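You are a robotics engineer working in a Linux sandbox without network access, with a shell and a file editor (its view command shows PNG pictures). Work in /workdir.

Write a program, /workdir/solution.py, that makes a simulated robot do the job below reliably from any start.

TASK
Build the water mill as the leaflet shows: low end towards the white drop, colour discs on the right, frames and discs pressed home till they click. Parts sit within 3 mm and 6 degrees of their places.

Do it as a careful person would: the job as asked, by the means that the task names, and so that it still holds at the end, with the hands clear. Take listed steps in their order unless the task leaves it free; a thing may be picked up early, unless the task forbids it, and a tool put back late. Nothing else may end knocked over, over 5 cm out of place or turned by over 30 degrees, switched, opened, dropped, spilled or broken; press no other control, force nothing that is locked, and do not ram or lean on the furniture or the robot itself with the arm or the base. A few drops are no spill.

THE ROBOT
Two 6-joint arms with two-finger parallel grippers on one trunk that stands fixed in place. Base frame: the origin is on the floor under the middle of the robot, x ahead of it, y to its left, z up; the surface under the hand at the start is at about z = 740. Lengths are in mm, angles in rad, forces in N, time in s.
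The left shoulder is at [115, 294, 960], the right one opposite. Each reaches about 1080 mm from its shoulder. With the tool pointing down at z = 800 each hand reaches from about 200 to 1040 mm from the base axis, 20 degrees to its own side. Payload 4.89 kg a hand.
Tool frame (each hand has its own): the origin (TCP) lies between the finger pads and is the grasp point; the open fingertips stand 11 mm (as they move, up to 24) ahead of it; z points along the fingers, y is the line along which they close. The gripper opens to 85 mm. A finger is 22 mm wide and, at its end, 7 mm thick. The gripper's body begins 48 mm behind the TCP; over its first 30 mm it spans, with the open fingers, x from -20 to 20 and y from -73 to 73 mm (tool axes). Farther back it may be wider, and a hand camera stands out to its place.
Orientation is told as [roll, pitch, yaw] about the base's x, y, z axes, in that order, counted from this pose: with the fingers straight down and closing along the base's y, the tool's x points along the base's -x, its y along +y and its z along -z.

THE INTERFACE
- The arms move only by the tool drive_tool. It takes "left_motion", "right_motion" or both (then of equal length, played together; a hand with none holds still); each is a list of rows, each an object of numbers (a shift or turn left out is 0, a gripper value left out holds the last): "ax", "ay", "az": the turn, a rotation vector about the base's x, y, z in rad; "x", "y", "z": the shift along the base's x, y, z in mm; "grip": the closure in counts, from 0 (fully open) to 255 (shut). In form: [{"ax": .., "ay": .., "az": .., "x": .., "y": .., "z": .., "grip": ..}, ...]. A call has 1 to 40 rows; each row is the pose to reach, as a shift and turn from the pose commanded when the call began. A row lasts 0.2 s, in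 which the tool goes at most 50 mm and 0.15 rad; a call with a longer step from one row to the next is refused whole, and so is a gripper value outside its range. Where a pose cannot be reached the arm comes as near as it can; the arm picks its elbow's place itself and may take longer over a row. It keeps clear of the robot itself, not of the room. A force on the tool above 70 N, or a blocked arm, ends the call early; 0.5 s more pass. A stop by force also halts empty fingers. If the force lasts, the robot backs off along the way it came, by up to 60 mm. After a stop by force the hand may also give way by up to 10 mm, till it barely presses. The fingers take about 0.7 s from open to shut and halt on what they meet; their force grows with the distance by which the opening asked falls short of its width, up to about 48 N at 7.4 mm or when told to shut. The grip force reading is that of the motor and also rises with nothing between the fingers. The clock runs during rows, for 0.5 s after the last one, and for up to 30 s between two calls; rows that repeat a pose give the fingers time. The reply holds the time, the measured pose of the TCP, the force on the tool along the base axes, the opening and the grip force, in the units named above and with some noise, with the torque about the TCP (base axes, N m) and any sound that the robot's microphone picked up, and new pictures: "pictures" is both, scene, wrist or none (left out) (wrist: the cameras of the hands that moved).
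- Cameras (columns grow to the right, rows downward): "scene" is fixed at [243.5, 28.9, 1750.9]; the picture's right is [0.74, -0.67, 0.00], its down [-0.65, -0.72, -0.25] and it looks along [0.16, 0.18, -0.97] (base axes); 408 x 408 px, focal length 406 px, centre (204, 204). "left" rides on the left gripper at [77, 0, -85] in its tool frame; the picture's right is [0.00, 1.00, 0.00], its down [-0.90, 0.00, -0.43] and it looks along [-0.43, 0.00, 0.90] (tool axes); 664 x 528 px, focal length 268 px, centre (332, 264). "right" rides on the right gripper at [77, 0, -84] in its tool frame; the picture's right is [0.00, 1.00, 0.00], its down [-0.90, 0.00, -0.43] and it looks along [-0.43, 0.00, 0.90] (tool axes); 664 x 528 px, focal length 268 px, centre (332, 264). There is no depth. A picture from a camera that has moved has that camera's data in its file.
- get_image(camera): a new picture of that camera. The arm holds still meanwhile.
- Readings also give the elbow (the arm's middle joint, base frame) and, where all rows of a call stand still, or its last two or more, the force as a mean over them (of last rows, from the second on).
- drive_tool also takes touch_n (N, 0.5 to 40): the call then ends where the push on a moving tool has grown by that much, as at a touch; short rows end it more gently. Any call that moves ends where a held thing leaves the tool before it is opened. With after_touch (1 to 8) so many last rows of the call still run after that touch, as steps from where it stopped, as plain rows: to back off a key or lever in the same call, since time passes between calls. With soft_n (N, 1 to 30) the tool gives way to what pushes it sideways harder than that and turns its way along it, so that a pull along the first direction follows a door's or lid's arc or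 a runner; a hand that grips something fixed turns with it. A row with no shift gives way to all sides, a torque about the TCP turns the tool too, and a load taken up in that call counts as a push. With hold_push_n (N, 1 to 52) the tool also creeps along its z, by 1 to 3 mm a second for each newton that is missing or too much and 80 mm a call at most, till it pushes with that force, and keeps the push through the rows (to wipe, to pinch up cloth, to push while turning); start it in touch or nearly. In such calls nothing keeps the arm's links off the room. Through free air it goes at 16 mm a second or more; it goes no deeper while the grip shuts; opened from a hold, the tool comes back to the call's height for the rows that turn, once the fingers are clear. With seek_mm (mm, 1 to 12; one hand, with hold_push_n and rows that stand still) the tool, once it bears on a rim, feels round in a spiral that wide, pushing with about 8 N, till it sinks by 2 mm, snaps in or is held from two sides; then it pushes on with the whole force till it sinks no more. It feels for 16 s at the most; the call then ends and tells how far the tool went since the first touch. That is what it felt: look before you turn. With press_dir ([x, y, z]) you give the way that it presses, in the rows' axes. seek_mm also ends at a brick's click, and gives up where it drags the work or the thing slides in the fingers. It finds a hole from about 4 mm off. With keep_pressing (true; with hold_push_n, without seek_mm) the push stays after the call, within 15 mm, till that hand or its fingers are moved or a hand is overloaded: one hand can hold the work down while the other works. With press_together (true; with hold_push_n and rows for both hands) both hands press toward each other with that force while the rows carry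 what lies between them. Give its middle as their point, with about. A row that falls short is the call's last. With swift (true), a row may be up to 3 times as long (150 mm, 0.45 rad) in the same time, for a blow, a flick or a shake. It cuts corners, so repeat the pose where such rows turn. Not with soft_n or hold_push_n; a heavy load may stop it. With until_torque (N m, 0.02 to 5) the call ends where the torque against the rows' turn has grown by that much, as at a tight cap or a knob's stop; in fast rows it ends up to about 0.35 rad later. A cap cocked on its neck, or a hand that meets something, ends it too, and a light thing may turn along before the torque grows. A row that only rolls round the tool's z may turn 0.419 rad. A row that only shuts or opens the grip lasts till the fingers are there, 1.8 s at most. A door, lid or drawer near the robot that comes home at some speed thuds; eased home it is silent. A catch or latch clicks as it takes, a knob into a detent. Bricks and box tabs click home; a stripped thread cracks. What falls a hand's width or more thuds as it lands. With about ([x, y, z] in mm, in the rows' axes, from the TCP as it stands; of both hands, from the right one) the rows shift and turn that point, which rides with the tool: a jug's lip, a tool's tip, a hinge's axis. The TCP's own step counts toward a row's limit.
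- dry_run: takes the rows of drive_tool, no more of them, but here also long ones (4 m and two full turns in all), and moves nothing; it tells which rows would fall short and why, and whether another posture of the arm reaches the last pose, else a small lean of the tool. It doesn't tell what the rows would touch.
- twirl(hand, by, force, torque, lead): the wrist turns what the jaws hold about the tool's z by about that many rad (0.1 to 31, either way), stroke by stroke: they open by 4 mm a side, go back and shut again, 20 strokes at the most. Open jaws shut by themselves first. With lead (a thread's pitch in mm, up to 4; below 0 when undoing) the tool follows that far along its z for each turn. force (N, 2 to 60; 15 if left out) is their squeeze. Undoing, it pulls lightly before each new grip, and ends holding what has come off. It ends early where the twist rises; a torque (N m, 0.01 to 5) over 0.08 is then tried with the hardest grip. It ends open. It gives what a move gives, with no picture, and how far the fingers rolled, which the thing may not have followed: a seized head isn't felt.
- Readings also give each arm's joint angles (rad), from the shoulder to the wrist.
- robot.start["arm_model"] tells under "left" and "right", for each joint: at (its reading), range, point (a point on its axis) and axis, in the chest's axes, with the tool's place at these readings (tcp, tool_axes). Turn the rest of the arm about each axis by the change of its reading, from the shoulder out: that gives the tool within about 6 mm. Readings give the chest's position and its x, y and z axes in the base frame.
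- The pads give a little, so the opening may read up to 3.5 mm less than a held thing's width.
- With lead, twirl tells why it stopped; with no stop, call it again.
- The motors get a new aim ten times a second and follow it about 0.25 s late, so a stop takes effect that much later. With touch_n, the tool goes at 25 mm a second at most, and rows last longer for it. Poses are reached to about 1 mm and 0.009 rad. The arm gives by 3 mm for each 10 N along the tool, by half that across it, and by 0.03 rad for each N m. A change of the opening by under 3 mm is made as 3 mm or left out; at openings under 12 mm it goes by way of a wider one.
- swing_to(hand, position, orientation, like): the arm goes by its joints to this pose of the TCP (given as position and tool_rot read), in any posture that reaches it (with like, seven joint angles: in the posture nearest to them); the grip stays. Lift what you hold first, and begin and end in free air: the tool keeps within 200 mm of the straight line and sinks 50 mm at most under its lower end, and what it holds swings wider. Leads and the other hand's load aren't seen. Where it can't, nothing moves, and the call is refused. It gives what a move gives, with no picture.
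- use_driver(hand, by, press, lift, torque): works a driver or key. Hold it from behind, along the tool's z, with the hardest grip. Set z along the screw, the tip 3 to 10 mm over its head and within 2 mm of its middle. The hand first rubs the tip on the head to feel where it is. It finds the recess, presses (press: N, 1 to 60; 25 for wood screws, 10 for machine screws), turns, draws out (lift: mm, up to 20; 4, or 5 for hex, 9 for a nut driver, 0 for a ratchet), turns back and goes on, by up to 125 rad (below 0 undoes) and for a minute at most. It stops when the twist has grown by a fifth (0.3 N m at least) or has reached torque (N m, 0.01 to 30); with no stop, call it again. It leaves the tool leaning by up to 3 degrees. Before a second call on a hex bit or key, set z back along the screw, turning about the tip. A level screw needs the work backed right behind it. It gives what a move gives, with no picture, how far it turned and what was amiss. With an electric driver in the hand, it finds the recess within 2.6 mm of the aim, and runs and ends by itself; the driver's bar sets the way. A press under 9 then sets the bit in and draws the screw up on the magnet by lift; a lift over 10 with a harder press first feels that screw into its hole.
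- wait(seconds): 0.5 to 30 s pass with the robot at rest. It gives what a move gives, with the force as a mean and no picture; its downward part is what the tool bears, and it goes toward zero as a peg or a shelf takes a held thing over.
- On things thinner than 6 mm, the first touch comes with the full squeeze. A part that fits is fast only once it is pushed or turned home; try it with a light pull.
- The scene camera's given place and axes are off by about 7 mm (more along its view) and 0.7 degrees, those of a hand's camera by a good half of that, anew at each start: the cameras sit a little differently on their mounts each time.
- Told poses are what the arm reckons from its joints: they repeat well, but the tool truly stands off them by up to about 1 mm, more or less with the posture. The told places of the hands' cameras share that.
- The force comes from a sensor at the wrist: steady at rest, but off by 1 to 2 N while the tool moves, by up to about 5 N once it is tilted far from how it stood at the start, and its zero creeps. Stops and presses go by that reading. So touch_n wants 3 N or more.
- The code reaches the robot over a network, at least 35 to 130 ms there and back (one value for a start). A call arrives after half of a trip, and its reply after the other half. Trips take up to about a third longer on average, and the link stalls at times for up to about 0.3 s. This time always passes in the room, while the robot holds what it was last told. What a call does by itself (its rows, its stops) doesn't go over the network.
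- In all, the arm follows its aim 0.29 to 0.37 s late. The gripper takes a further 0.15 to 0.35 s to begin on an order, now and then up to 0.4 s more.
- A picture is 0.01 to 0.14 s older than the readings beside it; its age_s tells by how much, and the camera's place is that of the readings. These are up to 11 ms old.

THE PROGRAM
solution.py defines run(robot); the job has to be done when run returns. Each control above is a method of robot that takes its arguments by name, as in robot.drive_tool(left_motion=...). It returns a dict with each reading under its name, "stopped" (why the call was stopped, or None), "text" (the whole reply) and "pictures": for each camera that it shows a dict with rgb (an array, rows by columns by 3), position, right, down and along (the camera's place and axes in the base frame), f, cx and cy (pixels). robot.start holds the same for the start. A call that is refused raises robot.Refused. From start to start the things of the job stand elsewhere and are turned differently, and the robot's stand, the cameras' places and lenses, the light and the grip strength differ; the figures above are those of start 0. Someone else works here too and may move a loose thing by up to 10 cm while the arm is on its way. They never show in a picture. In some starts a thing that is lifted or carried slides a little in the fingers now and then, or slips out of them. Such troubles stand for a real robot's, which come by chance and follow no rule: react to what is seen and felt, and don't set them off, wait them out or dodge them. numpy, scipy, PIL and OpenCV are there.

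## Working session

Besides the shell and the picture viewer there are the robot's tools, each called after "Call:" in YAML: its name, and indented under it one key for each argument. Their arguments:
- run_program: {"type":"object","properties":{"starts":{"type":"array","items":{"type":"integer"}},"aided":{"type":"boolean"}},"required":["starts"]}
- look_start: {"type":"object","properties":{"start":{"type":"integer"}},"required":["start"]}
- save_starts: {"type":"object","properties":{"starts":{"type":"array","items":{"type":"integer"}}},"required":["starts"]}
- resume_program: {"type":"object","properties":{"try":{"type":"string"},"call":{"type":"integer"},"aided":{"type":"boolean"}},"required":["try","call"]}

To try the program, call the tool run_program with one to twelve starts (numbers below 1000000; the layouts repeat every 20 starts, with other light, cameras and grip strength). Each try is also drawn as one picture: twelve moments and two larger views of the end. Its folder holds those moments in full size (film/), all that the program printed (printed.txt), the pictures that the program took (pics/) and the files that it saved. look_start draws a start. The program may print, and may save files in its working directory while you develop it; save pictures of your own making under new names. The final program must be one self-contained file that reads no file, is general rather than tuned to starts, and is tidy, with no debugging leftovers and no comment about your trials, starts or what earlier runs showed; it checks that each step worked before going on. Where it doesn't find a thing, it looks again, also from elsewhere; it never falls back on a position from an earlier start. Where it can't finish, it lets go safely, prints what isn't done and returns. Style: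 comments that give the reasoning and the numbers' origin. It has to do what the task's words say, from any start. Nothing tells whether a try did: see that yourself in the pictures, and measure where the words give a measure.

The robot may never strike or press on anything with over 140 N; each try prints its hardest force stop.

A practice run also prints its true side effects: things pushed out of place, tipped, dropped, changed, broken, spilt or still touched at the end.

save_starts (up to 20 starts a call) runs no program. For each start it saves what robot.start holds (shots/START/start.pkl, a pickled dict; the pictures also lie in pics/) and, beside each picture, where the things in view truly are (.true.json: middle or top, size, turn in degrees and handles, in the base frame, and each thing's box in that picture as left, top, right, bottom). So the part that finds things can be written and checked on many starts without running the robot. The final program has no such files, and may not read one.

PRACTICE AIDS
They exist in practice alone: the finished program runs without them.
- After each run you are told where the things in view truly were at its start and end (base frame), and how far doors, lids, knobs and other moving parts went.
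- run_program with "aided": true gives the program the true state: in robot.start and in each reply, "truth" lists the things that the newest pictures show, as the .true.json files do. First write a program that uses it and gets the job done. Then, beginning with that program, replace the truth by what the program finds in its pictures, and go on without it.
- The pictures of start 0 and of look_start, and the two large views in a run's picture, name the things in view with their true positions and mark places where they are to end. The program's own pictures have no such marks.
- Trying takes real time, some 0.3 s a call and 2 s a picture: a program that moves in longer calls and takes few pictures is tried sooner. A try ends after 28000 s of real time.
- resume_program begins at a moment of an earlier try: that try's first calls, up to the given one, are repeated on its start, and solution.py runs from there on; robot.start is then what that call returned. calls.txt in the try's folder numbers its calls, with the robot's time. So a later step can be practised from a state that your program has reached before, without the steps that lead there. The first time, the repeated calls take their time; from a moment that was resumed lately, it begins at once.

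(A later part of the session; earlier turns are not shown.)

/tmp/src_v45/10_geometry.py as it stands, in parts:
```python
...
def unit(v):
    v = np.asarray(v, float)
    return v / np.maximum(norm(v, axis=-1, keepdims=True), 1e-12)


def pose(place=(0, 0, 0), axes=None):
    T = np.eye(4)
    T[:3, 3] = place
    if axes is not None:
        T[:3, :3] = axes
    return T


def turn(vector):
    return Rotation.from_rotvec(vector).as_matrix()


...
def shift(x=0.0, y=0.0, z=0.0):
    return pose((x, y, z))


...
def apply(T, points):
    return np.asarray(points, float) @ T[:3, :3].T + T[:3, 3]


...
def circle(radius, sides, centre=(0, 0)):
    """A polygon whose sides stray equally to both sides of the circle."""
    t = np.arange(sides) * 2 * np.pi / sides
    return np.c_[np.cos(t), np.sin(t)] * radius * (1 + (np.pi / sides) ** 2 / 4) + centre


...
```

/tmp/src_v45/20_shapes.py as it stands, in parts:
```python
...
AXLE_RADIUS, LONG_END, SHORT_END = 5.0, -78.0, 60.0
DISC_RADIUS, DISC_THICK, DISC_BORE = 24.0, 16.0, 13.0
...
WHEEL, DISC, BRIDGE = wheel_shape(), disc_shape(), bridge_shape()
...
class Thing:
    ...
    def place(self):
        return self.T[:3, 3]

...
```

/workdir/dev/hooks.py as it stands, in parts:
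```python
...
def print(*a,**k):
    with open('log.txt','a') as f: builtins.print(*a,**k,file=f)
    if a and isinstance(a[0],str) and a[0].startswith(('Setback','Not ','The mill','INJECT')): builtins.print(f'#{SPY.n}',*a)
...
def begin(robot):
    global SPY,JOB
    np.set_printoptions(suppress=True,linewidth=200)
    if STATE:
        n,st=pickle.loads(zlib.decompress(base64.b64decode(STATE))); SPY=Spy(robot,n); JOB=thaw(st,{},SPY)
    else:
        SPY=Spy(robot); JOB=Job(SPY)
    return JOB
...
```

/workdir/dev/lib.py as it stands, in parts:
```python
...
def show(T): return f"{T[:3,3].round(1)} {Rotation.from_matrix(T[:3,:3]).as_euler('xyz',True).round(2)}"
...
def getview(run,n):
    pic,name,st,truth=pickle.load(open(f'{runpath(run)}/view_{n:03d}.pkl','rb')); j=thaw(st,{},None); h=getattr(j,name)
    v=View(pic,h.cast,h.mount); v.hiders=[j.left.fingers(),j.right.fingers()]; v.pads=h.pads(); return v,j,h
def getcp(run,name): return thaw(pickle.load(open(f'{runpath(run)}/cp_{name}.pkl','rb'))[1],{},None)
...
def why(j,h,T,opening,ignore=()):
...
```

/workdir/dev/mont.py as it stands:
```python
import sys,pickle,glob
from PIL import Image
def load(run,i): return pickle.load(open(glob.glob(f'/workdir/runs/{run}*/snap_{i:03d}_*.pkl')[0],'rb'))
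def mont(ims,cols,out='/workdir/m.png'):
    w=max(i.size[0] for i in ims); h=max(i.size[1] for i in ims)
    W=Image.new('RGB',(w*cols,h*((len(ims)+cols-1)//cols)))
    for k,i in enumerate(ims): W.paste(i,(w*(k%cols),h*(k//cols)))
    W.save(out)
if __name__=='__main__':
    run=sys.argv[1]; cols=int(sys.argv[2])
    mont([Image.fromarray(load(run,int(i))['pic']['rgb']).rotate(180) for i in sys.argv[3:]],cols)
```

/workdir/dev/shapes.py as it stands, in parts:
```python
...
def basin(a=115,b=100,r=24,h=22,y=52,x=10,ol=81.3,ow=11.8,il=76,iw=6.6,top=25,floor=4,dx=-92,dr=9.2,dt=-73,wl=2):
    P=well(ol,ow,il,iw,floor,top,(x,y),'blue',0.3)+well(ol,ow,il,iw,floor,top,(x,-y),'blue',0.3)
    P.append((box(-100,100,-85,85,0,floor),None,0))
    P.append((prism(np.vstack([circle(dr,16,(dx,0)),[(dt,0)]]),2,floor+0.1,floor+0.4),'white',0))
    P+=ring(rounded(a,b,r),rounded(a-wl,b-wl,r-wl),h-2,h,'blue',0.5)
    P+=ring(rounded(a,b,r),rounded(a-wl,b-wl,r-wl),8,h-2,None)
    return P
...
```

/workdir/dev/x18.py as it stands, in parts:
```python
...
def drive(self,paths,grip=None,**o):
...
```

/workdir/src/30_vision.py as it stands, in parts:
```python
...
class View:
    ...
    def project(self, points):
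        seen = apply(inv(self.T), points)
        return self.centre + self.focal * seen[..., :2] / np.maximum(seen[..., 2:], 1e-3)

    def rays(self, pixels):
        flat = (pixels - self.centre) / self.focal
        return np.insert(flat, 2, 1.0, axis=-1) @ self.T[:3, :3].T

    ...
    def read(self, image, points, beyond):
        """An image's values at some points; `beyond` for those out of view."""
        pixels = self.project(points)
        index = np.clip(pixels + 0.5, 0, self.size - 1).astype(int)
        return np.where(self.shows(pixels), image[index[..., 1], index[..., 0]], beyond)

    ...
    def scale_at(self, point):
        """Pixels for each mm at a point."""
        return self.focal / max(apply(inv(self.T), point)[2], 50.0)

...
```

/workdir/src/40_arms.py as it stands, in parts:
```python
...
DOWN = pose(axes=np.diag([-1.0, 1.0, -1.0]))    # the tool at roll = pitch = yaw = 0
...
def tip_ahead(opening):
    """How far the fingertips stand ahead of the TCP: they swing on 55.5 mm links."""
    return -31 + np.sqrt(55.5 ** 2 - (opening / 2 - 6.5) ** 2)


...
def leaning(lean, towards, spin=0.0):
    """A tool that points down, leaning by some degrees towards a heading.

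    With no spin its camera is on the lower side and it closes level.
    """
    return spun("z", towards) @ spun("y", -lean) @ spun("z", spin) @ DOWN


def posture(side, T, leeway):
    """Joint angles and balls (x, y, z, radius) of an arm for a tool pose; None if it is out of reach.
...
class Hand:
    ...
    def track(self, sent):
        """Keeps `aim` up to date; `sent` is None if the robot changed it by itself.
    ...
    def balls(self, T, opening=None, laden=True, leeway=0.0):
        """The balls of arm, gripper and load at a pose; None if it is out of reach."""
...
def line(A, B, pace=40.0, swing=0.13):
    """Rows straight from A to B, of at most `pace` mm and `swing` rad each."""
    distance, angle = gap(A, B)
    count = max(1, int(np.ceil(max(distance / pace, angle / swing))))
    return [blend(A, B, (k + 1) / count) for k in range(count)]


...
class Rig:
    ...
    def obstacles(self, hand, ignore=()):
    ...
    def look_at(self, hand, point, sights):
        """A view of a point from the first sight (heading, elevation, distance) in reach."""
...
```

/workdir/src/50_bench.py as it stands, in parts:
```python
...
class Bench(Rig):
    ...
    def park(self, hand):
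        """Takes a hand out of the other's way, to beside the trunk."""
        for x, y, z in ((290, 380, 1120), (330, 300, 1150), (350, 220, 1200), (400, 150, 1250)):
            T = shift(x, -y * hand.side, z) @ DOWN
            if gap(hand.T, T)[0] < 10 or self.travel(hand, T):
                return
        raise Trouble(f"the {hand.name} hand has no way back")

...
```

View /workdir/runs/048_start79/film.png

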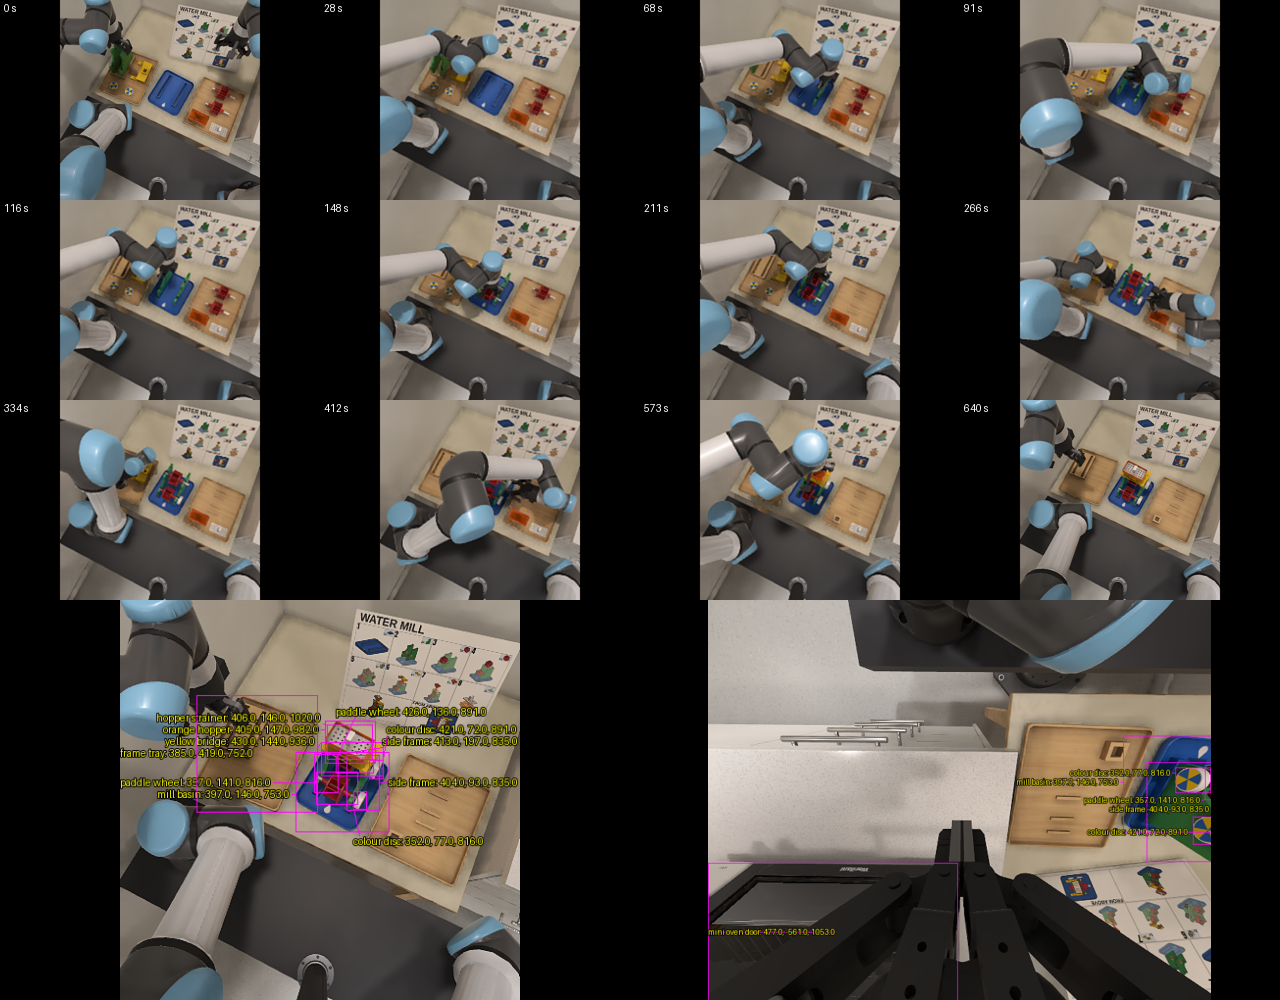

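```bash
cd /workdir; grep -n "^15[0-9]\b\|^ *15[0-9]" runs/048_start79/calls.txt | cut -c1-200 | head; ls runs/048_start79/ | tr '\n' ' ' | cut -c1-900
```

```text
150:150 247.9 s get_image
151:151 248.6 s dry_run
152:152 250.7 s drive_tool
153:153 255.5 s drive_tool
154:154 258.9 s drive_tool
155:155 259.3 s dry_run
156:156 261.3 s drive_tool
157:157 266.1 s drive_tool
158:158 267.5 s drive_tool
159:159 267.9 s dry_run
calls.txt cp_014.pkl cp_034.pkl cp_045.pkl cp_064.pkl cp_076.pkl cp_110.pkl cp_129.pkl cp_150.pkl cp_172.pkl cp_187.pkl cp_220.pkl cp_243.pkl cp_259.pkl cp_279.pkl cp_307.pkl cp_337.pkl film film.png fit_014.jpg fit_019.jpg fit_026.jpg fit_028.jpg fit_031.jpg fit_034.jpg fit_045.jpg fit_049.jpg fit_056.jpg fit_058.jpg fit_061.jpg fit_064.jpg fit_076.jpg fit_081.jpg fit_100.jpg fit_110.jpg fit_114.jpg fit_121.jpg fit_123.jpg fit_126.jpg fit_129.jpg fit_132.jpg fit_140.jpg fit_142.jpg fit_145.jpg fit_147.jpg fit_150.jpg fit_172.jpg fit_190.jpg fit_207.jpg fit_220.jpg fit_225.jpg fit_233.jpg fit_235.jpg fit_238.jpg fit_240.jpg fit_243.jpg fit_263.jpg fit_271.jpg fit_273.jpg fit_276.jpg fit_279.jpg fit_282.jpg fit_297.jpg fit_307.jpg fit_311.jpg fit_315.jpg fit_322.jpg fit_324.jpg fit_327.jpg fit_330.jpg fit_337.jpg fit_342.jpg fit_350.jpg fit_352.jpg fit_355.jpg fit_358.jpg fit_369.jpg log.
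```

```bash
cd /workdir && cat dev/hooks.py; cat dev/x3.py; cat dev/x18.py
```

```text
# ======== development hooks
import pickle, base64, time, zlib
from PIL import Image
import builtins
def print(*a,**k):
    with open('log.txt','a') as f: builtins.print(*a,**k,file=f)
    if a and isinstance(a[0],str) and a[0].startswith(('Setback','Not ','The mill','INJECT')): builtins.print(f'#{SPY.n}',*a)
SHAPES={k:s for k,s in list(globals().items()) if isinstance(s,Shape)}
def show(T): return f"{T[:3,3].round(1)} {Rotation.from_matrix(T[:3,:3]).as_euler('xyz',True).round(2)}"
class Spy:
    def __init__(s,robot,n=0): s.r=robot; s.start=robot.start; s.Refused=robot.Refused; s.n=n; s.pic=0; s.last=None
    def __getattr__(s,name):
        f=getattr(s.r,name)
        def call(**kw):
            r=f(**kw); s.n+=1
            if name=='dry_run':
                if VERBOSE>1 or 'short' in r['text']: print(f'#{s.n} dry',r['text'][:300])
            elif name=='get_image': print(f'#{s.n} look',kw['camera']); s.last=r
            else:
                s.last=r
                for h in('left','right'):
                    if h+'_motion' in kw or name=='wait' and h=='left':
                        o={k:v for k,v in kw.items() if 'motion' not in k}; m=kw.get(h+'_motion',[{}])
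                        print(f"#{s.n} t{r['t']} {h[0]} {len(m)}r{'' if 'grip' not in m[0] else ' g%d'%m[0]['grip']} {o or ''} p{r[h+'_position']} F{r[h+'_ft_force']} M{r[h+'_wrist_torque']} o{r[h+'_opening']}",(r['stopped'] or '')[:110],{k:v for k,v in r.items() if 'sound' in k or 'hear' in k} or '')
                if VERBOSE>2: print(r['text'])
            return r
        return call
def overlay(view,things,others=(),sc=2):
    im=cv2.resize((255*(view.image/255.)**0.8).astype('uint8'),None,fx=sc,fy=sc,interpolation=cv2.INTER_CUBIC)
    for t in things:
        P,n,c,_,s=visible_edges(view,t,[o for o in dict.fromkeys([*things,*others]) if o is not t]+view.hiders); uv=view.project(apply(t.T,P))
        for p,sl in zip(uv,s):
            q=np.round((p+0.5)*sc-0.5).astype(int); im[q[1]:q[1]+2,q[0]:q[0]+2]=(255,0,255) if sl else (0,255,255)
    return Image.fromarray(im[::-1,::-1].copy())
def freeze(o,memo):
    if isinstance(o,Shape): return ('@shape',[k for k,s in SHAPES.items() if s is o][0])
    if isinstance(o,Spy): return ('@robot',)
    if type(o).__name__=='Place': return ('@place',o.name,freeze(o.thing,memo),0,o.presses)
    if type(o).__name__ in ('Thing','Hand','Job'):
        if id(o) in memo: return ('@ref',id(o))
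        memo.add(id(o)); return ('@obj',id(o),type(o).__name__,{k:freeze(v,memo) for k,v in o.__dict__.items()})
    if isinstance(o,(list,tuple)): return [freeze(v,memo) for v in o]
    if isinstance(o,dict): return {k:freeze(v,memo) for k,v in o.items()}
    return o
def thaw(o,memo,robot):
    if isinstance(o,tuple) and o and isinstance(o[0],str) and o[0][0]=='@':
        if o[0]=='@shape': return SHAPES.get(o[1]) or SHAPES[o[1].upper().replace('RACKED_','')]
        if o[0]=='@place':
            if 'L' not in memo: memo['L']={p.name:p for p in leaflet()}
            p=memo['L'][o[1]]; p.thing,p.presses=thaw(o[2],memo,robot),o[4]
            if o[3]: p.thing.fast=True
            return p
        if o[0]=='@robot': return robot
        if o[0]=='@ref': return memo[o[1]]
        x=memo[o[1]]=object.__new__(globals()[o[2]]); x.fast=False; x.last_in_reach=o[3].get('aim'); x.misses=[]; x.lost=[]; x.searched=[]; x.__dict__.update({k:thaw(v,memo,robot) for k,v in o[3].items()}); return x
    if isinstance(o,list): return [thaw(v,memo,robot) for v in o]
    if isinstance(o,dict): return {k:thaw(v,memo,robot) for k,v in o.items()}
    return o
def checkpoint(job,name):
    pickle.dump((job.robot.n,freeze(job,set())),open(f'cp_{name}.pkl','wb')); print(f'== checkpoint {name} after call {job.robot.n}')
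def begin(robot):
    global SPY,JOB
    np.set_printoptions(suppress=True,linewidth=200)
    if STATE:
        n,st=pickle.loads(zlib.decompress(base64.b64decode(STATE))); SPY=Spy(robot,n); JOB=thaw(st,{},SPY)
    else:
        SPY=Spy(robot); JOB=Job(SPY)
    return JOB
_fit,_search,_look=fit,search,Rig.look
QUIET=[0]
def search(view,shape,*a,**k):
    QUIET[0]+=1; r=_search(view,shape,*a,**k); QUIET[0]-=1
    print('   search',shape.name,[(round(float(s),2),t.place.round().tolist(),round(heading(t.T))) for s,t in r[:3]]); return r
def fit(views,bodies,others=(),*a,**k):
    r=_fit(views,bodies,others,*a,**k)
    if not QUIET[0]:
        for b in bodies: print(f'   fit {b.things[0].shape.name} sup {b.support:.2f} n {b.count} dx {b.x[:3].round(2)} {np.degrees(b.x[3:]).round(2)} -> {show(b.things[0].T)}')
        if k.get('calibrate'): print('   mount',show(r))
        if DRAW: overlay(views[-1],[t for b in bodies for t in b.things],others).save(f'fit_{SPY.n:03d}.jpg',quality=88)
    return r
def look(self,hand):
    v=_look(self,hand)
    if DRAW: pickle.dump((SPY.last['pictures'][hand.name],hand.name,freeze(self,set()),SPY.last.get('truth')),open(f'view_{SPY.n:03d}.pkl','wb'))
    return v
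Rig.look=look

import traceback
def guarded(f):
    def run(robot):
        try: f(robot)
        except Exception as e:
            print(''.join(traceback.format_exception(e))); builtins.print(f'after #{SPY.n}, mill {len(JOB.mill)}:',repr(e)[:200])
    return run

_build,_survey=Job.build,Job.survey
def build(self,place):
    checkpoint(self,f'{SPY.n:03d}'); print('=====',place.name,f'cpu {time.process_time():.0f}'); return _build(self,place)
def survey(self):
    if not getattr(self,'was_surveyed',False): _survey(self); self.was_surveyed=True
Job.build,Job.survey=build,survey
def whole(j):
    try: j.assemble()
    finally: j.finish()

_rec=Bench.recognise
def recognise(self,views,shape,near,former):
    QUIET[0]+=1; t=_rec(self,views,shape,near,former); QUIET[0]-=1
    print('   RECOGNISED',shape.name,len(views),'views near',near.round(),t and show(t.T))
    if t and DRAW:
        W=Image.new('RGB',(664*len(views),528))
        for k,v in enumerate(views): W.paste(overlay(v,[t],self.things,1),(664*k,0))
        W.save(f'rec_{SPY.n:03d}.jpg',quality=88)
    return t
Bench.recognise=recognise
_take=Job.take
def take(self,hand,thing,grips):
    g=_take(self,hand,thing,grips)
    print('   TAKE',thing.shape.name,show(thing.T),g and f'lean in part {np.degrees(np.arccos(-g.T[2,2])):.0f} dir {g.T[:3,2].round(2)} world {(thing.T@g.T)[:3,2].round(2)} w{g.width}')
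    return g
Job.take=take
def run(robot):
    whole(begin(robot))
# lets three random parts go once each, at a random moment of the lift or carry
Job.SETBACKS=14
RNG=None; PLAN={'rows':None,'todo':set()}
_drive=Rig.drive
def drive(self,paths,grip=None,**o):
    h=self.left
    if h.load and h in paths and grip is None and not o and len(self.mill) in PLAN['todo']:
        if PLAN['rows'] is None: PLAN['rows']=int(RNG.integers(3,26))
        P=paths[h]
        if PLAN['rows']<len(P):
            k=PLAN['rows']; PLAN['todo'].remove(len(self.mill)); PLAN['rows']=None
            P=list(P[:k+3]); P+=[P[-1]]*(k+3-len(P))
            rows=self.rows(h,P)
            for r in rows[k:]: r['grip']=int(255*(1-(h.width+4)/85))
            print('INJECT drop of',h.load.shape.name,'at',apply(P[k]@h.hold,[0,0,0]).round())
            r=self.robot.drive_tool(left_motion=rows); h.read(r); h.track(None)
            r=self.robot.wait(seconds=1); h.read(r)
            self.things.remove(h.load); h.carry(None); raise Trouble('injected')
        PLAN['rows']-=len(P)
    return _drive(self,paths,grip,**o)
Rig.drive=drive
def run(robot):
    global RNG
    RNG=np.random.default_rng(int(robot.start['pictures']['scene']['rgb'].sum()))
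    PLAN['todo']=set(int(k) for k in RNG.choice(np.arange(1,10),3,replace=False))
    whole(begin(robot))
```

```bash
cd /workdir && cat > /tmp/a.py <<'E'
exec(open('dev/lib.py').read())
j=getcp('48_79','150')
print('trays',{k:t.place.round() for k,t in j.trays.items()}, 'basin', show(j.basin.T))
import json
for f in sorted(glob.glob('runs/048_start79/pics/*'))[:400]:
    if '15' in f.split('/')[-1][:3] or '16' in f.split('/')[-1][:3]: print(f)
E
python3 /tmp/a.py; sed -n 1,20p runs/048_start79/printed.txt; grep -n "#2[01][0-9] .* r " runs/048_start79/log.txt | cut -c1-200; ls shots/19 shots/19/pics; cat shots/19/pics/*scene*.true.json | head -60
```

```text
trays {1: array([379., 415., 742.]), -1: array([ 413., -116.,  741.])} basin [396.8 147.9 739.8] [-0.13 -0.19 -4.55]
runs/048_start79/pics/016_left.json
runs/048_start79/pics/016_left.png
runs/048_start79/pics/116_left.json
runs/048_start79/pics/116_left.png
runs/048_start79/pics/150_left.json
runs/048_start79/pics/150_left.png
runs/048_start79/pics/153_left.json
runs/048_start79/pics/153_left.png
runs/048_start79/pics/157_left.json
runs/048_start79/pics/157_left.png
runs/048_start79/pics/160_left.json
runs/048_start79/pics/160_left.png
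runs/048_start79/pics/315_left.json
runs/048_start79/pics/315_left.png
runs/048_start79/pics/416_left.json
runs/048_start79/pics/416_left.png
#86 INJECT drop of wheel at [358. 147. 926.]
#88 Setback: injected.
#158 Setback: the right hand fell short: stopped in row 3 (right hand): the arm was blocked (forearm on something outside); the commanded pose is now the measured one.
#195 INJECT drop of disc at [373. 227. 965.]
#197 Setback: injected.
#285 INJECT drop of hopper at [309. -49. 773.]
#287 Setback: injected.
#371 The mill is built.
shots/19:
pics
start.pkl

shots/19/pics:
000_left.json
000_left.png
000_left.true.json
000_right.json
000_right.png
000_right.true.json
000_scene.json
000_scene.png
000_scene.true.json
{"time_s": 0.0, "things": [{"name": "mill basin", "centre": [394.0, 146.0, 753.0], "size": [200.0, 230.0, 26.0], "yaw": -95.0, "tilt": 0, "foot_top_z": [740.0, 766.0], "box": [171, 193, 260, 247]}, {"name": "paddle wheel", "centre": [504.0, -128.0, 787.0], "size": [76.0, 76.0, 138.0], "yaw": 92.0, "tilt": 90, "foot_top_z": [749.0, 825.0], "box": [266, 257, 307, 310]}, {"name": "paddle wheel", "centre": [404.0, -125.0, 787.0], "size": [76.0, 76.0, 138.0], "yaw": 92.0, "tilt": 90, "foot_top_z": [749.0, 825.0], "box": [221, 261, 261, 316]}, {"name": "yellow bridge", "centre": [433.0, 357.0, 773.0], "size": [124.0, 94.0, 56.0], "yaw": 3.0, "tilt": 0, "foot_top_z": [745.0, 801.0], "box": [192, 164, 236, 187]}, {"name": "orange hopper", "centre": [309.0, -50.0, 784.0], "size": [100.0, 56.0, 72.0], "yaw": -92.0, "tilt": 0, "foot_top_z": [748.0, 820.0], "box": [176, 239, 206, 280]}, {"name": "hopper strainer", "centre": [307.0, -180.0, 763.0], "size": [93.0, 49.0, 36.0], "yaw": -89.0, "tilt": 0, "foot_top_z": [745.0, 781.0], "box": [184, 306, 214, 350]}, {"name": "side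 frame", "centre": [427.0, 513.0, 836.0], "size": [12.0, 150.0, 174.0], "yaw": -87.0, "tilt": 0, "foot_top_z": [749.0, 923.0], "box": [182, 106, 225, 154]}, {"name": "colour disc", "centre": [287.0, 469.0, 753.0], "size": [48.0, 48.0, 16.0], "yaw": -62.0, "tilt": 0, "foot_top_z": [745.0, 761.0], "box": [159, 158, 173, 169]}, {"name": "side frame", "centre": [430.0, 456.0, 836.0], "size": [12.0, 150.0, 174.0], "yaw": -87.0, "tilt": 0, "foot_top_z": [749.0, 923.0], "box": [185, 113, 230, 162]}, {"name": "colour disc", "centre": [292.0, 369.0, 753.0], "size": [48.0, 48.0, 16.0], "yaw": -37.0, "tilt": 0, "foot_top_z": [745.0, 761.0], "box": [163, 172, 178, 185]}, {"name": "frame tray", "centre": [385.0, 419.0, 752.0], "size": [264.0, 310.0, 25.0], "yaw": -87.0, "tilt": 0, "foot_top_z": [740.0, 765.0], "box": [147, 144, 251, 198]}, {"name": "water mill leaflet", "centre": [742.0, 67.0, 873.0], "size": [420.0, 193.0, 265.0], "yaw": -80.0, "tilt": 0, "foot_top_z": [740.0, 1005.0], "box": [276, 102, 408, 294]}, {"name": "wheel tray", "centre": [412.0, -118.0, 753.0], "size": [264.0, 310.0, 26.0], "yaw": -92.0, "tilt": 0, "foot_top_z": [740.0, 766.0], "box": [169, 243, 329, 363]}]}
```

View /workdir/runs/048_start79/film/07_266s.png

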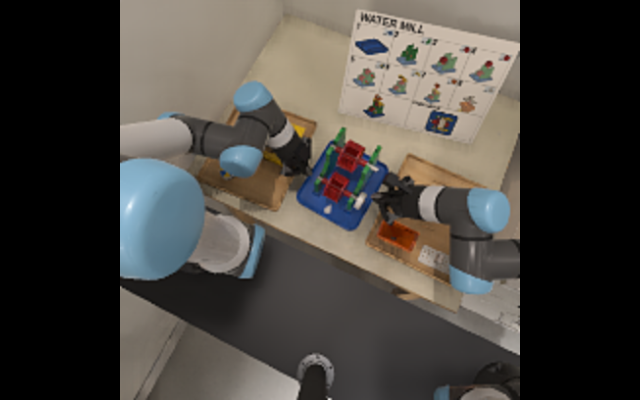

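```bash
cd /workdir && cat > /tmp/a.py <<'E'
exec(open('dev/lib.py').read())
for run,cp in (('48_79','150'),('48_79','172')):
    j=getcp(run,cp)
    place=[p for p in j.places if p.shape is DISC][0]
    print('presses',place.presses)
    x,_,z=place.goals[0][:3,3]; along=j.basin.T[:3,1]
    high=8*(place.presses%2)
    ends=[((x, LONG_END + DISC_BORE - DISC_THICK - 1, z + high), along), ((x, SHORT_END, z), -along)]
    hand=j.right; point,way=sorted(ends,key=lambda e:e[1][1])[1]
    point=apply(j.basin.T,point)
    towards=np.degrees(np.arctan2(way[1],way[0]))
    j.left.T=j.left.aim=shift(290,380,1120)@DOWN
    ob=j.obstacles(hand)
    for roll in (0,-25,25,-45):
      for lean in (40,32,50,25,60):
        for spin in (0,180):
            axes=pose(axes=turn(np.radians(roll)*hand.side*way))@leaning(lean,towards,spin)
            edges=apply(axes,[(x,0,tip_ahead(0)) for x in (-11,11)])
            T=shift(*point-edges[edges@way>(edges@way).max()-1].mean(0))@axes
            before=shift(*-15*way)@T
            b=hand.balls(before,0)
            if roll==0 and spin==0:
                print(roll,lean,spin,before[:3,3].round(),why(j,hand,before,0))
                if b is not None and lean==40: print(b[:31].round())
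E
python3 /tmp/a.py; sed -n 245,290p runs/048_start79/log.txt | grep " r " | cut -c1-160
```

```text
presses 0
0 40 0 [347.  31. 827.] 3:cam-hopper
[[  -4. -298.  960.   62.]
 [  22. -284. 1024.   62.]
 [  48. -270. 1089.   62.]
 [  74. -257. 1153.   62.]
 [ 100. -243. 1218.   62.]
 [ 126. -229. 1282.   62.]
 [ 152. -216. 1347.   62.]
 [ 204. -314. 1347.   65.]
 [ 176. -261. 1347.   65.]
 [ 148. -208. 1347.   65.]
 [ 213. -332. 1347.   48.]
 [ 226. -325. 1300.   48.]
 [ 238. -319. 1253.   48.]
 [ 251. -312. 1206.   48.]
 [ 263. -305. 1159.   48.]
 [ 276. -299. 1112.   48.]
 [ 288. -292. 1065.   48.]
 [ 301. -286. 1018.   48.]
 [ 313. -279.  971.   48.]
 [ 322. -297.  971.   49.]
 [ 300. -253.  971.   49.]
 [ 277. -210.  971.   49.]
 [ 254. -167.  971.   49.]
 [ 254. -167.  971.   44.]
 [ 298. -143.  994.   44.]
 [ 343. -120. 1016.   44.]
 [ 334. -137. 1027.   42.]
 [ 336. -110.  995.   42.]
 [ 338.  -83.  962.   42.]
 [ 340.  -55.  930.   42.]
 [ 342.  -28.  897.   42.]]
0 32 0 [347.  33. 830.] 12:finger-hopper
0 50 0 [347.  29. 823.] -32:w1-room3
0 25 0 [347.  34. 833.] 12:finger-hopper
0 60 0 [347.  28. 818.] -80:w1-room3
presses 0
0 40 0 [349.  29. 825.] 2:cam-hopper
[[  -3. -297.  960.   62.]
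 [  23. -284. 1024.   62.]
 [  49. -270. 1089.   62.]
 [  76. -257. 1153.   62.]
 [ 102. -243. 1217.   62.]
 [ 128. -229. 1282.   62.]
 [ 155. -216. 1346.   62.]
 [ 206. -314. 1346.   65.]
 [ 178. -261. 1346.   65.]
 [ 150. -208. 1346.   65.]
 [ 215. -332. 1346.   48.]
 [ 227. -326. 1299.   48.]
 [ 240. -319. 1252.   48.]
 [ 252. -313. 1205.   48.]
 [ 264. -306. 1158.   48.]
 [ 277. -300. 1111.   48.]
 [ 289. -294. 1064.   48.]
 [ 302. -287. 1017.   48.]
 [ 314. -281.  970.   48.]
 [ 323. -298.  970.   49.]
 [ 301. -255.  970.   49.]
 [ 278. -211.  970.   49.]
 [ 256. -168.  970.   49.]
 [ 256. -168.  970.   44.]
 [ 300. -145.  992.   44.]
 [ 345. -122. 1015.   44.]
 [ 336. -139. 1026.   42.]
 [ 338. -111.  993.   42.]
 [ 340.  -84.  961.   42.]
 [ 342.  -57.  928.   42.]
 [ 344.  -30.  896.   42.]]
0 32 0 [349.  31. 829.] 10:finger-hopper
0 50 0 [349.  27. 821.] -33:w1-room3
0 25 0 [349.  33. 831.] 13:finger-hopper
0 60 0 [349.  27. 817.] -81:w1-room3
#178 t311.3 r 20r g255  p[349.3, 31.2, 869.6] F[2.7, 0.7, -0.9] M[0.02, 0.33, 0.22] o0.0  
#179 t312.5 r 2r g255  p[349.2, 31.0, 828.8] F[1.5, 1.7, -0.8] M[-0.13, 0.21, 0.14] o0.0  
#180 t314.5 r 6r  p[350.4, 45.3, 828.6] F[1.2, -1.3, -0.5] M[-0.06, 0.17, 0.1] o0.0  
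#181 t316.7 r 7r  p[350.7, 45.7, 828.6] F[-0.3, -11.0, 2.6] M[-0.2, 0.22, 0.12] o0.0  
#182 t318.8 r 7r  p[350.8, 46.7, 828.7] F[0.2, -20.7, 5.7] M[-0.2, 0.18, 0.1] o0.0  {'heard': 'snap'}
#183 t321.0 r 7r  p[350.8, 45.8, 828.9] F[1.3, 0.2, -0.9] M[-0.01, 0.16, 0.11] o0.0  
#184 t322.4 r 3r  p[348.9, 30.9, 829.1] F[2.0, 2.0, -1.0] M[-0.11, 0.28, 0.16] o0.0  
#186 t327.6 r 20r  p[294.9, -346.0, 1120.3] F[0.7, 0.2, 0.0] M[-0.03, 0.12, 0.0] o0.0  
#187 t328.8 r 2r  p[290.3, -380.0, 1120.2] F[0.7, 0.5, 0.0] M[-0.07, 0.12, -0.01] o0.0  
```

```bash
cd /workdir && sed -i 's/lean==40: print/lean==32: print/' /tmp/a.py && python3 /tmp/a.py | sed -n 3,34p; python3 - <<'E'
import json,glob
for s in range(20):
    names={}
    for f in glob.glob(f'/workdir/shots/{s}/pics/*.true.json'):
        for t in json.load(open(f))['things']:
            names.setdefault(t['name'],t)
    wt=names.get('wheel tray',{}).get('centre')
    print(s,wt,[(n,t['centre'],t['size'],t['yaw']) for n,t in names.items() if n not in ('mill basin','side frame','paddle wheel','colour disc','yellow bridge','orange hopper','hopper strainer','frame tray','wheel tray','water mill leaflet')])
E
ls runs/048_start79/ | grep -v -E "^(fit|view|cp|rec)_"
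```

```text
0 32 0 [347.  33. 830.] 12:finger-hopper
[[ -12. -302.  960.   62.]
 [  10. -289. 1026.   62.]
 [  31. -276. 1093.   62.]
 [  52. -263. 1159.   62.]
 [  74. -250. 1225.   62.]
 [  95. -237. 1292.   62.]
 [ 116. -224. 1358.   62.]
 [ 174. -319. 1358.   65.]
 [ 143. -268. 1358.   65.]
 [ 112. -217. 1358.   65.]
 [ 184. -336. 1358.   48.]
 [ 202. -326. 1313.   48.]
 [ 219. -315. 1269.   48.]
 [ 236. -305. 1224.   48.]
 [ 253. -294. 1179.   48.]
 [ 271. -284. 1135.   48.]
 [ 288. -273. 1090.   48.]
 [ 305. -263. 1045.   48.]
 [ 323. -252. 1001.   48.]
 [ 333. -270. 1001.   49.]
 [ 308. -228. 1001.   49.]
 [ 282. -186. 1001.   49.]
 [ 257. -144. 1001.   49.]
 [ 257. -144. 1001.   44.]
 [ 301. -117. 1020.   44.]
 [ 345.  -90. 1039.   44.]
 [ 336. -106. 1052.   42.]
 [ 338.  -83. 1016.   42.]
 [ 340.  -61.  980.   42.]
 [ 342.  -38.  944.   42.]
 [ 343.  -16.  908.   42.]]
0 [512.0, -96.0, 753.0] []
1 [601.0, -120.0, 753.0] []
calls.txt
film
film.png
log.txt
pics
printed.txt
solution.pyTraceback (most recent call last):
  File "<stdin>", line 8, in <module>
KeyError: 'size'
```

```bash
cd /workdir && cat dev/build.py; cat > dev/x19.py <<'E'
def run(robot):
    j=begin(robot); R,L=j.right,j.left
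    for h in (R,L): h.read(robot.start); h.track(None)
    builtins.print(robot.start['text'][:900])
    goal=shift(347.3,31.3,829.6)@pose(axes=R.T[:3,:3])
    r=j.drive({R:line(R.aim,goal,48)+[goal]},0); builtins.print(r['text'])
    r=j.robot.wait(seconds=1); builtins.print(r['text'])
    j.robot.get_image(camera='scene')
    builtins.print(posture(1,R.T,0)[0].round(3))
    j.park(L)
    for p,s in (((320,-260,1000),[(-60,40,450),(-90,45,450),(-60,55,450),(-45,30,500)]),((200,-320,1300),[(-100,0,500),(-90,10,500),(-80,20,550),(-110,15,550)])):
        builtins.print(j.look_at(L,np.array(p),s) is not None)
E
python3 dev/build.py dev/x19.py runs/048_start79/cp_150.pkl
```

```text
# python3 dev/build.py [exp.py] [checkpoint.pkl] [-v N]   (no arguments: the clean program)
import sys,glob,base64,zlib,pickle
a=sys.argv[1:]; v=1
if '-v' in a: i=a.index('-v'); v=int(a[i+1]); del a[i:i+2]
s=''.join(open(f).read() for f in sorted(glob.glob('/workdir/src/[0-9]*.py'))).rstrip()+'\n'
if a:
    st=None
    if len(a)>1:
        raw=open(glob.glob(a[1])[0],'rb').read(); st=base64.b64encode(zlib.compress(raw)).decode(); print('resume after call',pickle.loads(raw)[0])
    s+=f'\nVERBOSE={v}\nDRAW={int(v>0)}\nSTATE={st!r}\n'+open('/workdir/dev/hooks.py').read()+open(a[0]).read()+'\nrun=guarded(run)\n'
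compile(s,'solution.py','exec'); open('/workdir/solution.py','w').write(s)
resume after call 150
```

Call:
resume_program:
  try: "048_start79"
  call: 157

```text
start 79: the program ran to its end; ended at 282 s after 12 calls; force stops 0; side effects: none; picture: runs/049_start79/film.png
truly, at the start (base frame, mm): mill basin middle [394.0, 146.0, 753.0], turned -95.0 degrees; paddle wheel middle [504.0, -128.0, 787.0], turned 92.0 degrees; paddle wheel middle [404.0, -125.0, 787.0], turned 92.0 degrees; yellow bridge middle [433.0, 357.0, 773.0], turned 3.0 degrees; orange hopper middle [309.0, -50.0, 784.0], turned -92.0 degrees; hopper strainer middle [307.0, -180.0, 763.0], turned -89.0 degrees; side frame middle [427.0, 513.0, 836.0], turned -87.0 degrees; colour disc middle [287.0, 469.0, 753.0], turned -62.0 degrees; side frame middle [430.0, 456.0, 836.0], turned -87.0 degrees; colour disc middle [292.0, 369.0, 753.0], turned -37.0 degrees; frame tray middle [385.0, 419.0, 752.0], turned -87.0 degrees; water mill leaflet middle [742.0, 67.0, 873.0], turned -80.0 degrees; wheel tray middle [412.0, -118.0, 753.0], turned -92.0 degrees
truly, at the end (base frame, mm): mill basin middle [397.0, 144.0, 753.0], turned -95.0 degrees; paddle wheel middle [425.0, 134.0, 891.0], turned 175.0 degrees; paddle wheel middle [357.0, 140.0, 816.0], turned 175.0 degrees; yellow bridge middle [433.0, 357.0, 773.0], turned 3.0 degrees; orange hopper middle [309.0, -50.0, 784.0], turned -92.0 degrees; hopper strainer middle [307.0, -180.0, 763.0], turned -89.0 degrees; side frame middle [413.0, 195.0, 835.0], turned -95.0 degrees; colour disc middle [287.0, 469.0, 753.0], turned -62.0 degrees; side frame middle [404.0, 92.0, 835.0], turned -95.0 degrees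; colour disc middle [351.0, 75.0, 816.0], turned 176.0 degrees; wheel tray middle [412.0, -118.0, 753.0], turned -92.0 degrees; water mill leaflet middle [742.0, 67.0, 873.0], turned -80.0 degrees; frame tray middle [385.0, 419.0, 752.0], turned -87.0 degrees
t: 266.1
left_position: [364.3, 245.4, 832.5]
left_tool_rot: [-0.001, -0.434, -1.649]
left_ft_force: [-0.5, 0.8, -0.4]
left_wrist_torque: [-0.11, -0.07, 0.1]
left_opening: 0.0
left_grip_force: 33.6
left_joint angles: [-0.202, -0.086, 0.0, 2.604, 2.391, 1.154, -1.878]
left_elbow: [26.1, 406.0, 1382.9]
right_position: [346.8, 31.1, 911.5]
right_tool_rot: [0.003, 0.7, -1.644]
right_ft_force: [1.7, 1.4, -0.4]
right_wrist_torque: [-0.06, 0.2, 0.18]
right_opening: 0.0
right_grip_force: 36.8
right_joint angles: [0.483, 0.162, 0.0, 2.382, 2.965, 0.993, 2.257]
right_elbow: [116.9, -382.1, 1379.0]
right joints allow a turn about the tool's z of: [0.698, -5.236]
chest position: [0.1, -0.1, 960.1]
chest axes: [[1.0, 0.0, -0.0001], [0.0, 1.0, 0.0], [0.0001, 0.0, 1.0]]
t: 267.5
left_position: [364.1, 245.6, 832.6]
left_tool_rot: [-0.002, -0.436, -1.649]
left_ft_force: [-0.6, 0.9, -0.1]
left_wrist_torque: [-0.1, -0.09, 0.1]
left_opening: 0.0
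left_grip_force: 33.0
left_joint angles: [-0.202, -0.086, 0.0, 2.604, 2.389, 1.154, -1.878]
left_elbow: [26.1, 406.0, 1382.9]
right_position: [347.6, 31.8, 829.7]
right_tool_rot: [0.005, 0.701, -1.644]
right_ft_force: [2.1, 1.4, -0.9]
right_wrist_torque: [-0.02, 0.24, 0.22]
right_opening: 0.0
right_grip_force: 36.4
right_joint angles: [0.483, 0.421, 0.0, 2.419, 3.264, 0.995, 2.257]
right_elbow: [210.1, -332.8, 1348.0]
right joints allow a turn about the tool's z of: [0.698, -5.236]
the right forearm leant on something, up to 20 N
chest position: [-0.2, 0.1, 960.1]
chest axes: [[1.0, 0.0, 0.0002], [0.0, 1.0, -0.0002], [-0.0002, 0.0002, 1.0]]
t: 269.1
left_position: [364.2, 245.5, 832.6]
left_tool_rot: [-0.002, -0.436, -1.649]
left_ft_force: [-0.6, 0.9, -0.6]
left_mean force: [-0.66, 0.91, -0.69]
left_wrist_torque: [-0.14, -0.08, 0.11]
left_opening: 0.0
left_grip_force: 33.8
left_joint angles: [-0.202, -0.086, 0.0, 2.604, 2.389, 1.154, -1.878]
left_elbow: [26.1, 406.0, 1382.9]
right_position: [347.6, 31.8, 829.8]
right_tool_rot: [0.005, 0.701, -1.644]
right_ft_force: [2.0, 1.4, -1.1]
right_mean force: [2.01, 1.45, -1.06]
right_wrist_torque: [0.0, 0.24, 0.21]
right_opening: 0.0
right_grip_force: 36.3
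right_joint angles: [0.483, 0.421, 0.0, 2.419, 3.264, 0.995, 2.257]
right_elbow: [210.1, -332.8, 1348.0]
the right forearm leant on something, up to 20 N
chest position: [-0.1, 0.1, 960.1]
chest axes: [[1.0, 0.0, 0.0002], [0.0, 1.0, -0.0002], [-0.0002, 0.0002, 1.0]]
[0.485 0.422 2.419 3.266 0.995 2.258]
True
True
```

```bash
cd /workdir && ls runs/049_start79/pics | tail; python3 - <<'E'
from PIL import Image
import glob
fs=sorted(glob.glob('/workdir/runs/049_start79/pics/*left.png'))[-2:]
W=Image.new('RGB',(1328,528))
for k,f in enumerate(fs): W.paste(Image.open(f).rotate(180),(664*k,0))
W.save('/workdir/m.png')
E
```

```text
193_scene.json
193_scene.png
199_left.json
199_left.png
202_left.json
202_left.png
```

View /workdir/m.png

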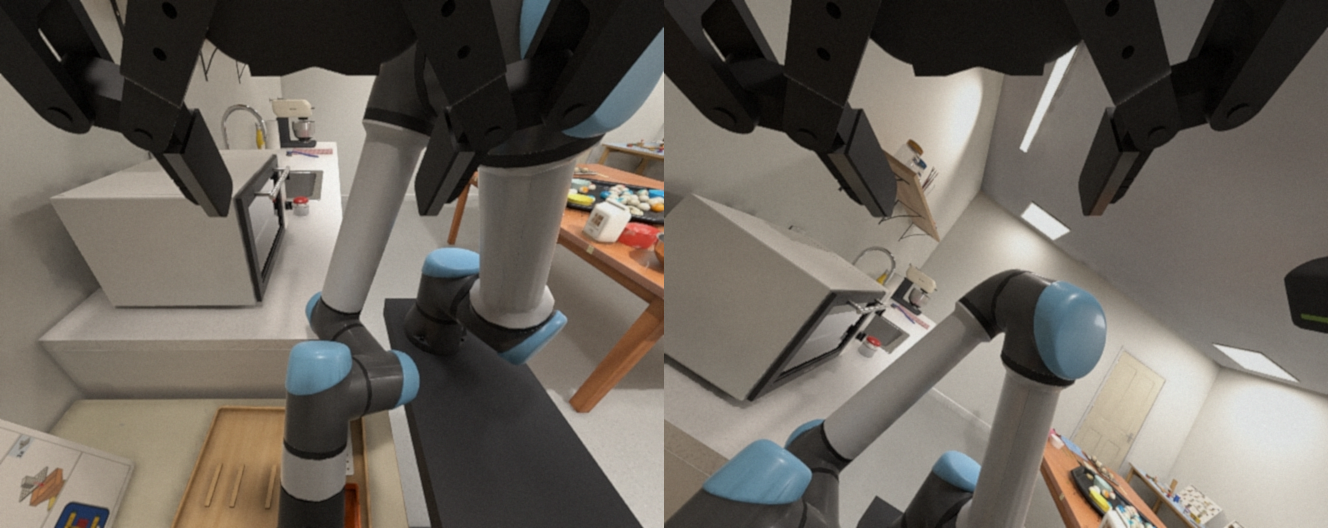

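```bash
cd /workdir && cat > /tmp/a.py <<'E'
exec(open('dev/lib.py').read())
import os
fs=sorted(glob.glob('runs/049_start79/view_*.pkl')); print(fs)
vs=[getview('49_79',int(f[-7:-4]))[0] for f in fs[-2:]]
def tri(pts):
    A=np.zeros((3,3)); b=np.zeros(3); L=[]
    for v,(x,y) in zip(vs,pts):
        d=unit(v.rays(np.array([663-x,527-y],float))); e=v.T[:3,3]; M=np.eye(3)-np.outer(d,d); A+=M; b+=M@e; L.append((M,e))
    p=np.linalg.solve(A,b); return p.round(1),[round(norm(M@(p-e)),1) for M,e in L]
print('oven foot',tri([(259,303),(750-664,398)]))
print('oven top front',tri([(234,196),(832-664,292)]))
print('oven top back',tri([(52,198),(695-664,195)]))
v=vs[0]
for z in (900,912,925,935):
    for px in ((38,342),(200,341),(300,339),(340,150)):
        d=v.rays(np.array([663-px[0],527-px[1]],float)); e=v.T[:3,3]; print(z,px,(e+d*(z-e[2])/d[2]).round())
for px in ((85,399),(200,399)):
    d=v.rays(np.array([663-px[0],527-px[1]],float)); e=v.T[:3,3]; print('table',px,(e+d*(740-e[2])/d[2]).round())
im=Image.fromarray(v.image.astype('uint8')[::-1,::-1].copy()).crop((230,250,430,420)).resize((1000,850),Image.BICUBIC)
im=np.array(im)
j=getview('49_79',int(fs[-2][-7:-4]))[1]
b=j.right.balls(j.right.T)[:31]
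for p in b[17:24]:
    uv=v.project(p[None,:3])[0]; r=p[3]*v.scale_at(p[:3]); c=((663-uv[0]-230+.5)*5,(527-uv[1]-250+.5)*5)
    cv2.circle(im,(int(c[0]),int(c[1])),int(r*5),(255,0,255),1)
Image.fromarray(im).save('m.png')
E
python3 /tmp/a.py
```

```text
['runs/049_start79/view_159.pkl', 'runs/049_start79/view_162.pkl']
oven foot (array([ 472. , -359.7,  948.2]), [np.float64(1.2), np.float64(1.2)])
oven top front (array([ 511.7, -452.5, 1144. ]), [np.float64(2.3), np.float64(2.3)])
oven top back (array([ 773.7, -357.6, 1173.2]), [np.float64(2.3), np.float64(2.3)])
900 (38, 342) [ 911. -297.  900.]
900 (200, 341) [ 585. -301.  900.]
900 (300, 339) [ 386. -306.  900.]
900 (340, 150) [  276. -2301.   900.]
912 (38, 342) [ 894. -287.  912.]
912 (200, 341) [ 577. -290.  912.]
912 (300, 339) [ 383. -296.  912.]
912 (340, 150) [  277. -2233.   912.]
925 (38, 342) [ 875. -276.  925.]
925 (200, 341) [ 569. -279.  925.]
925 (300, 339) [ 381. -284.  925.]
925 (340, 150) [  278. -2160.   925.]
935 (38, 342) [ 861. -267.  935.]
935 (200, 341) [ 562. -270.  935.]
935 (300, 339) [ 380. -276.  935.]
935 (340, 150) [  279. -2103.   935.]
table (85, 399) [ 878. -272.  740.]
table (200, 399) [ 618. -274.  740.]
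```

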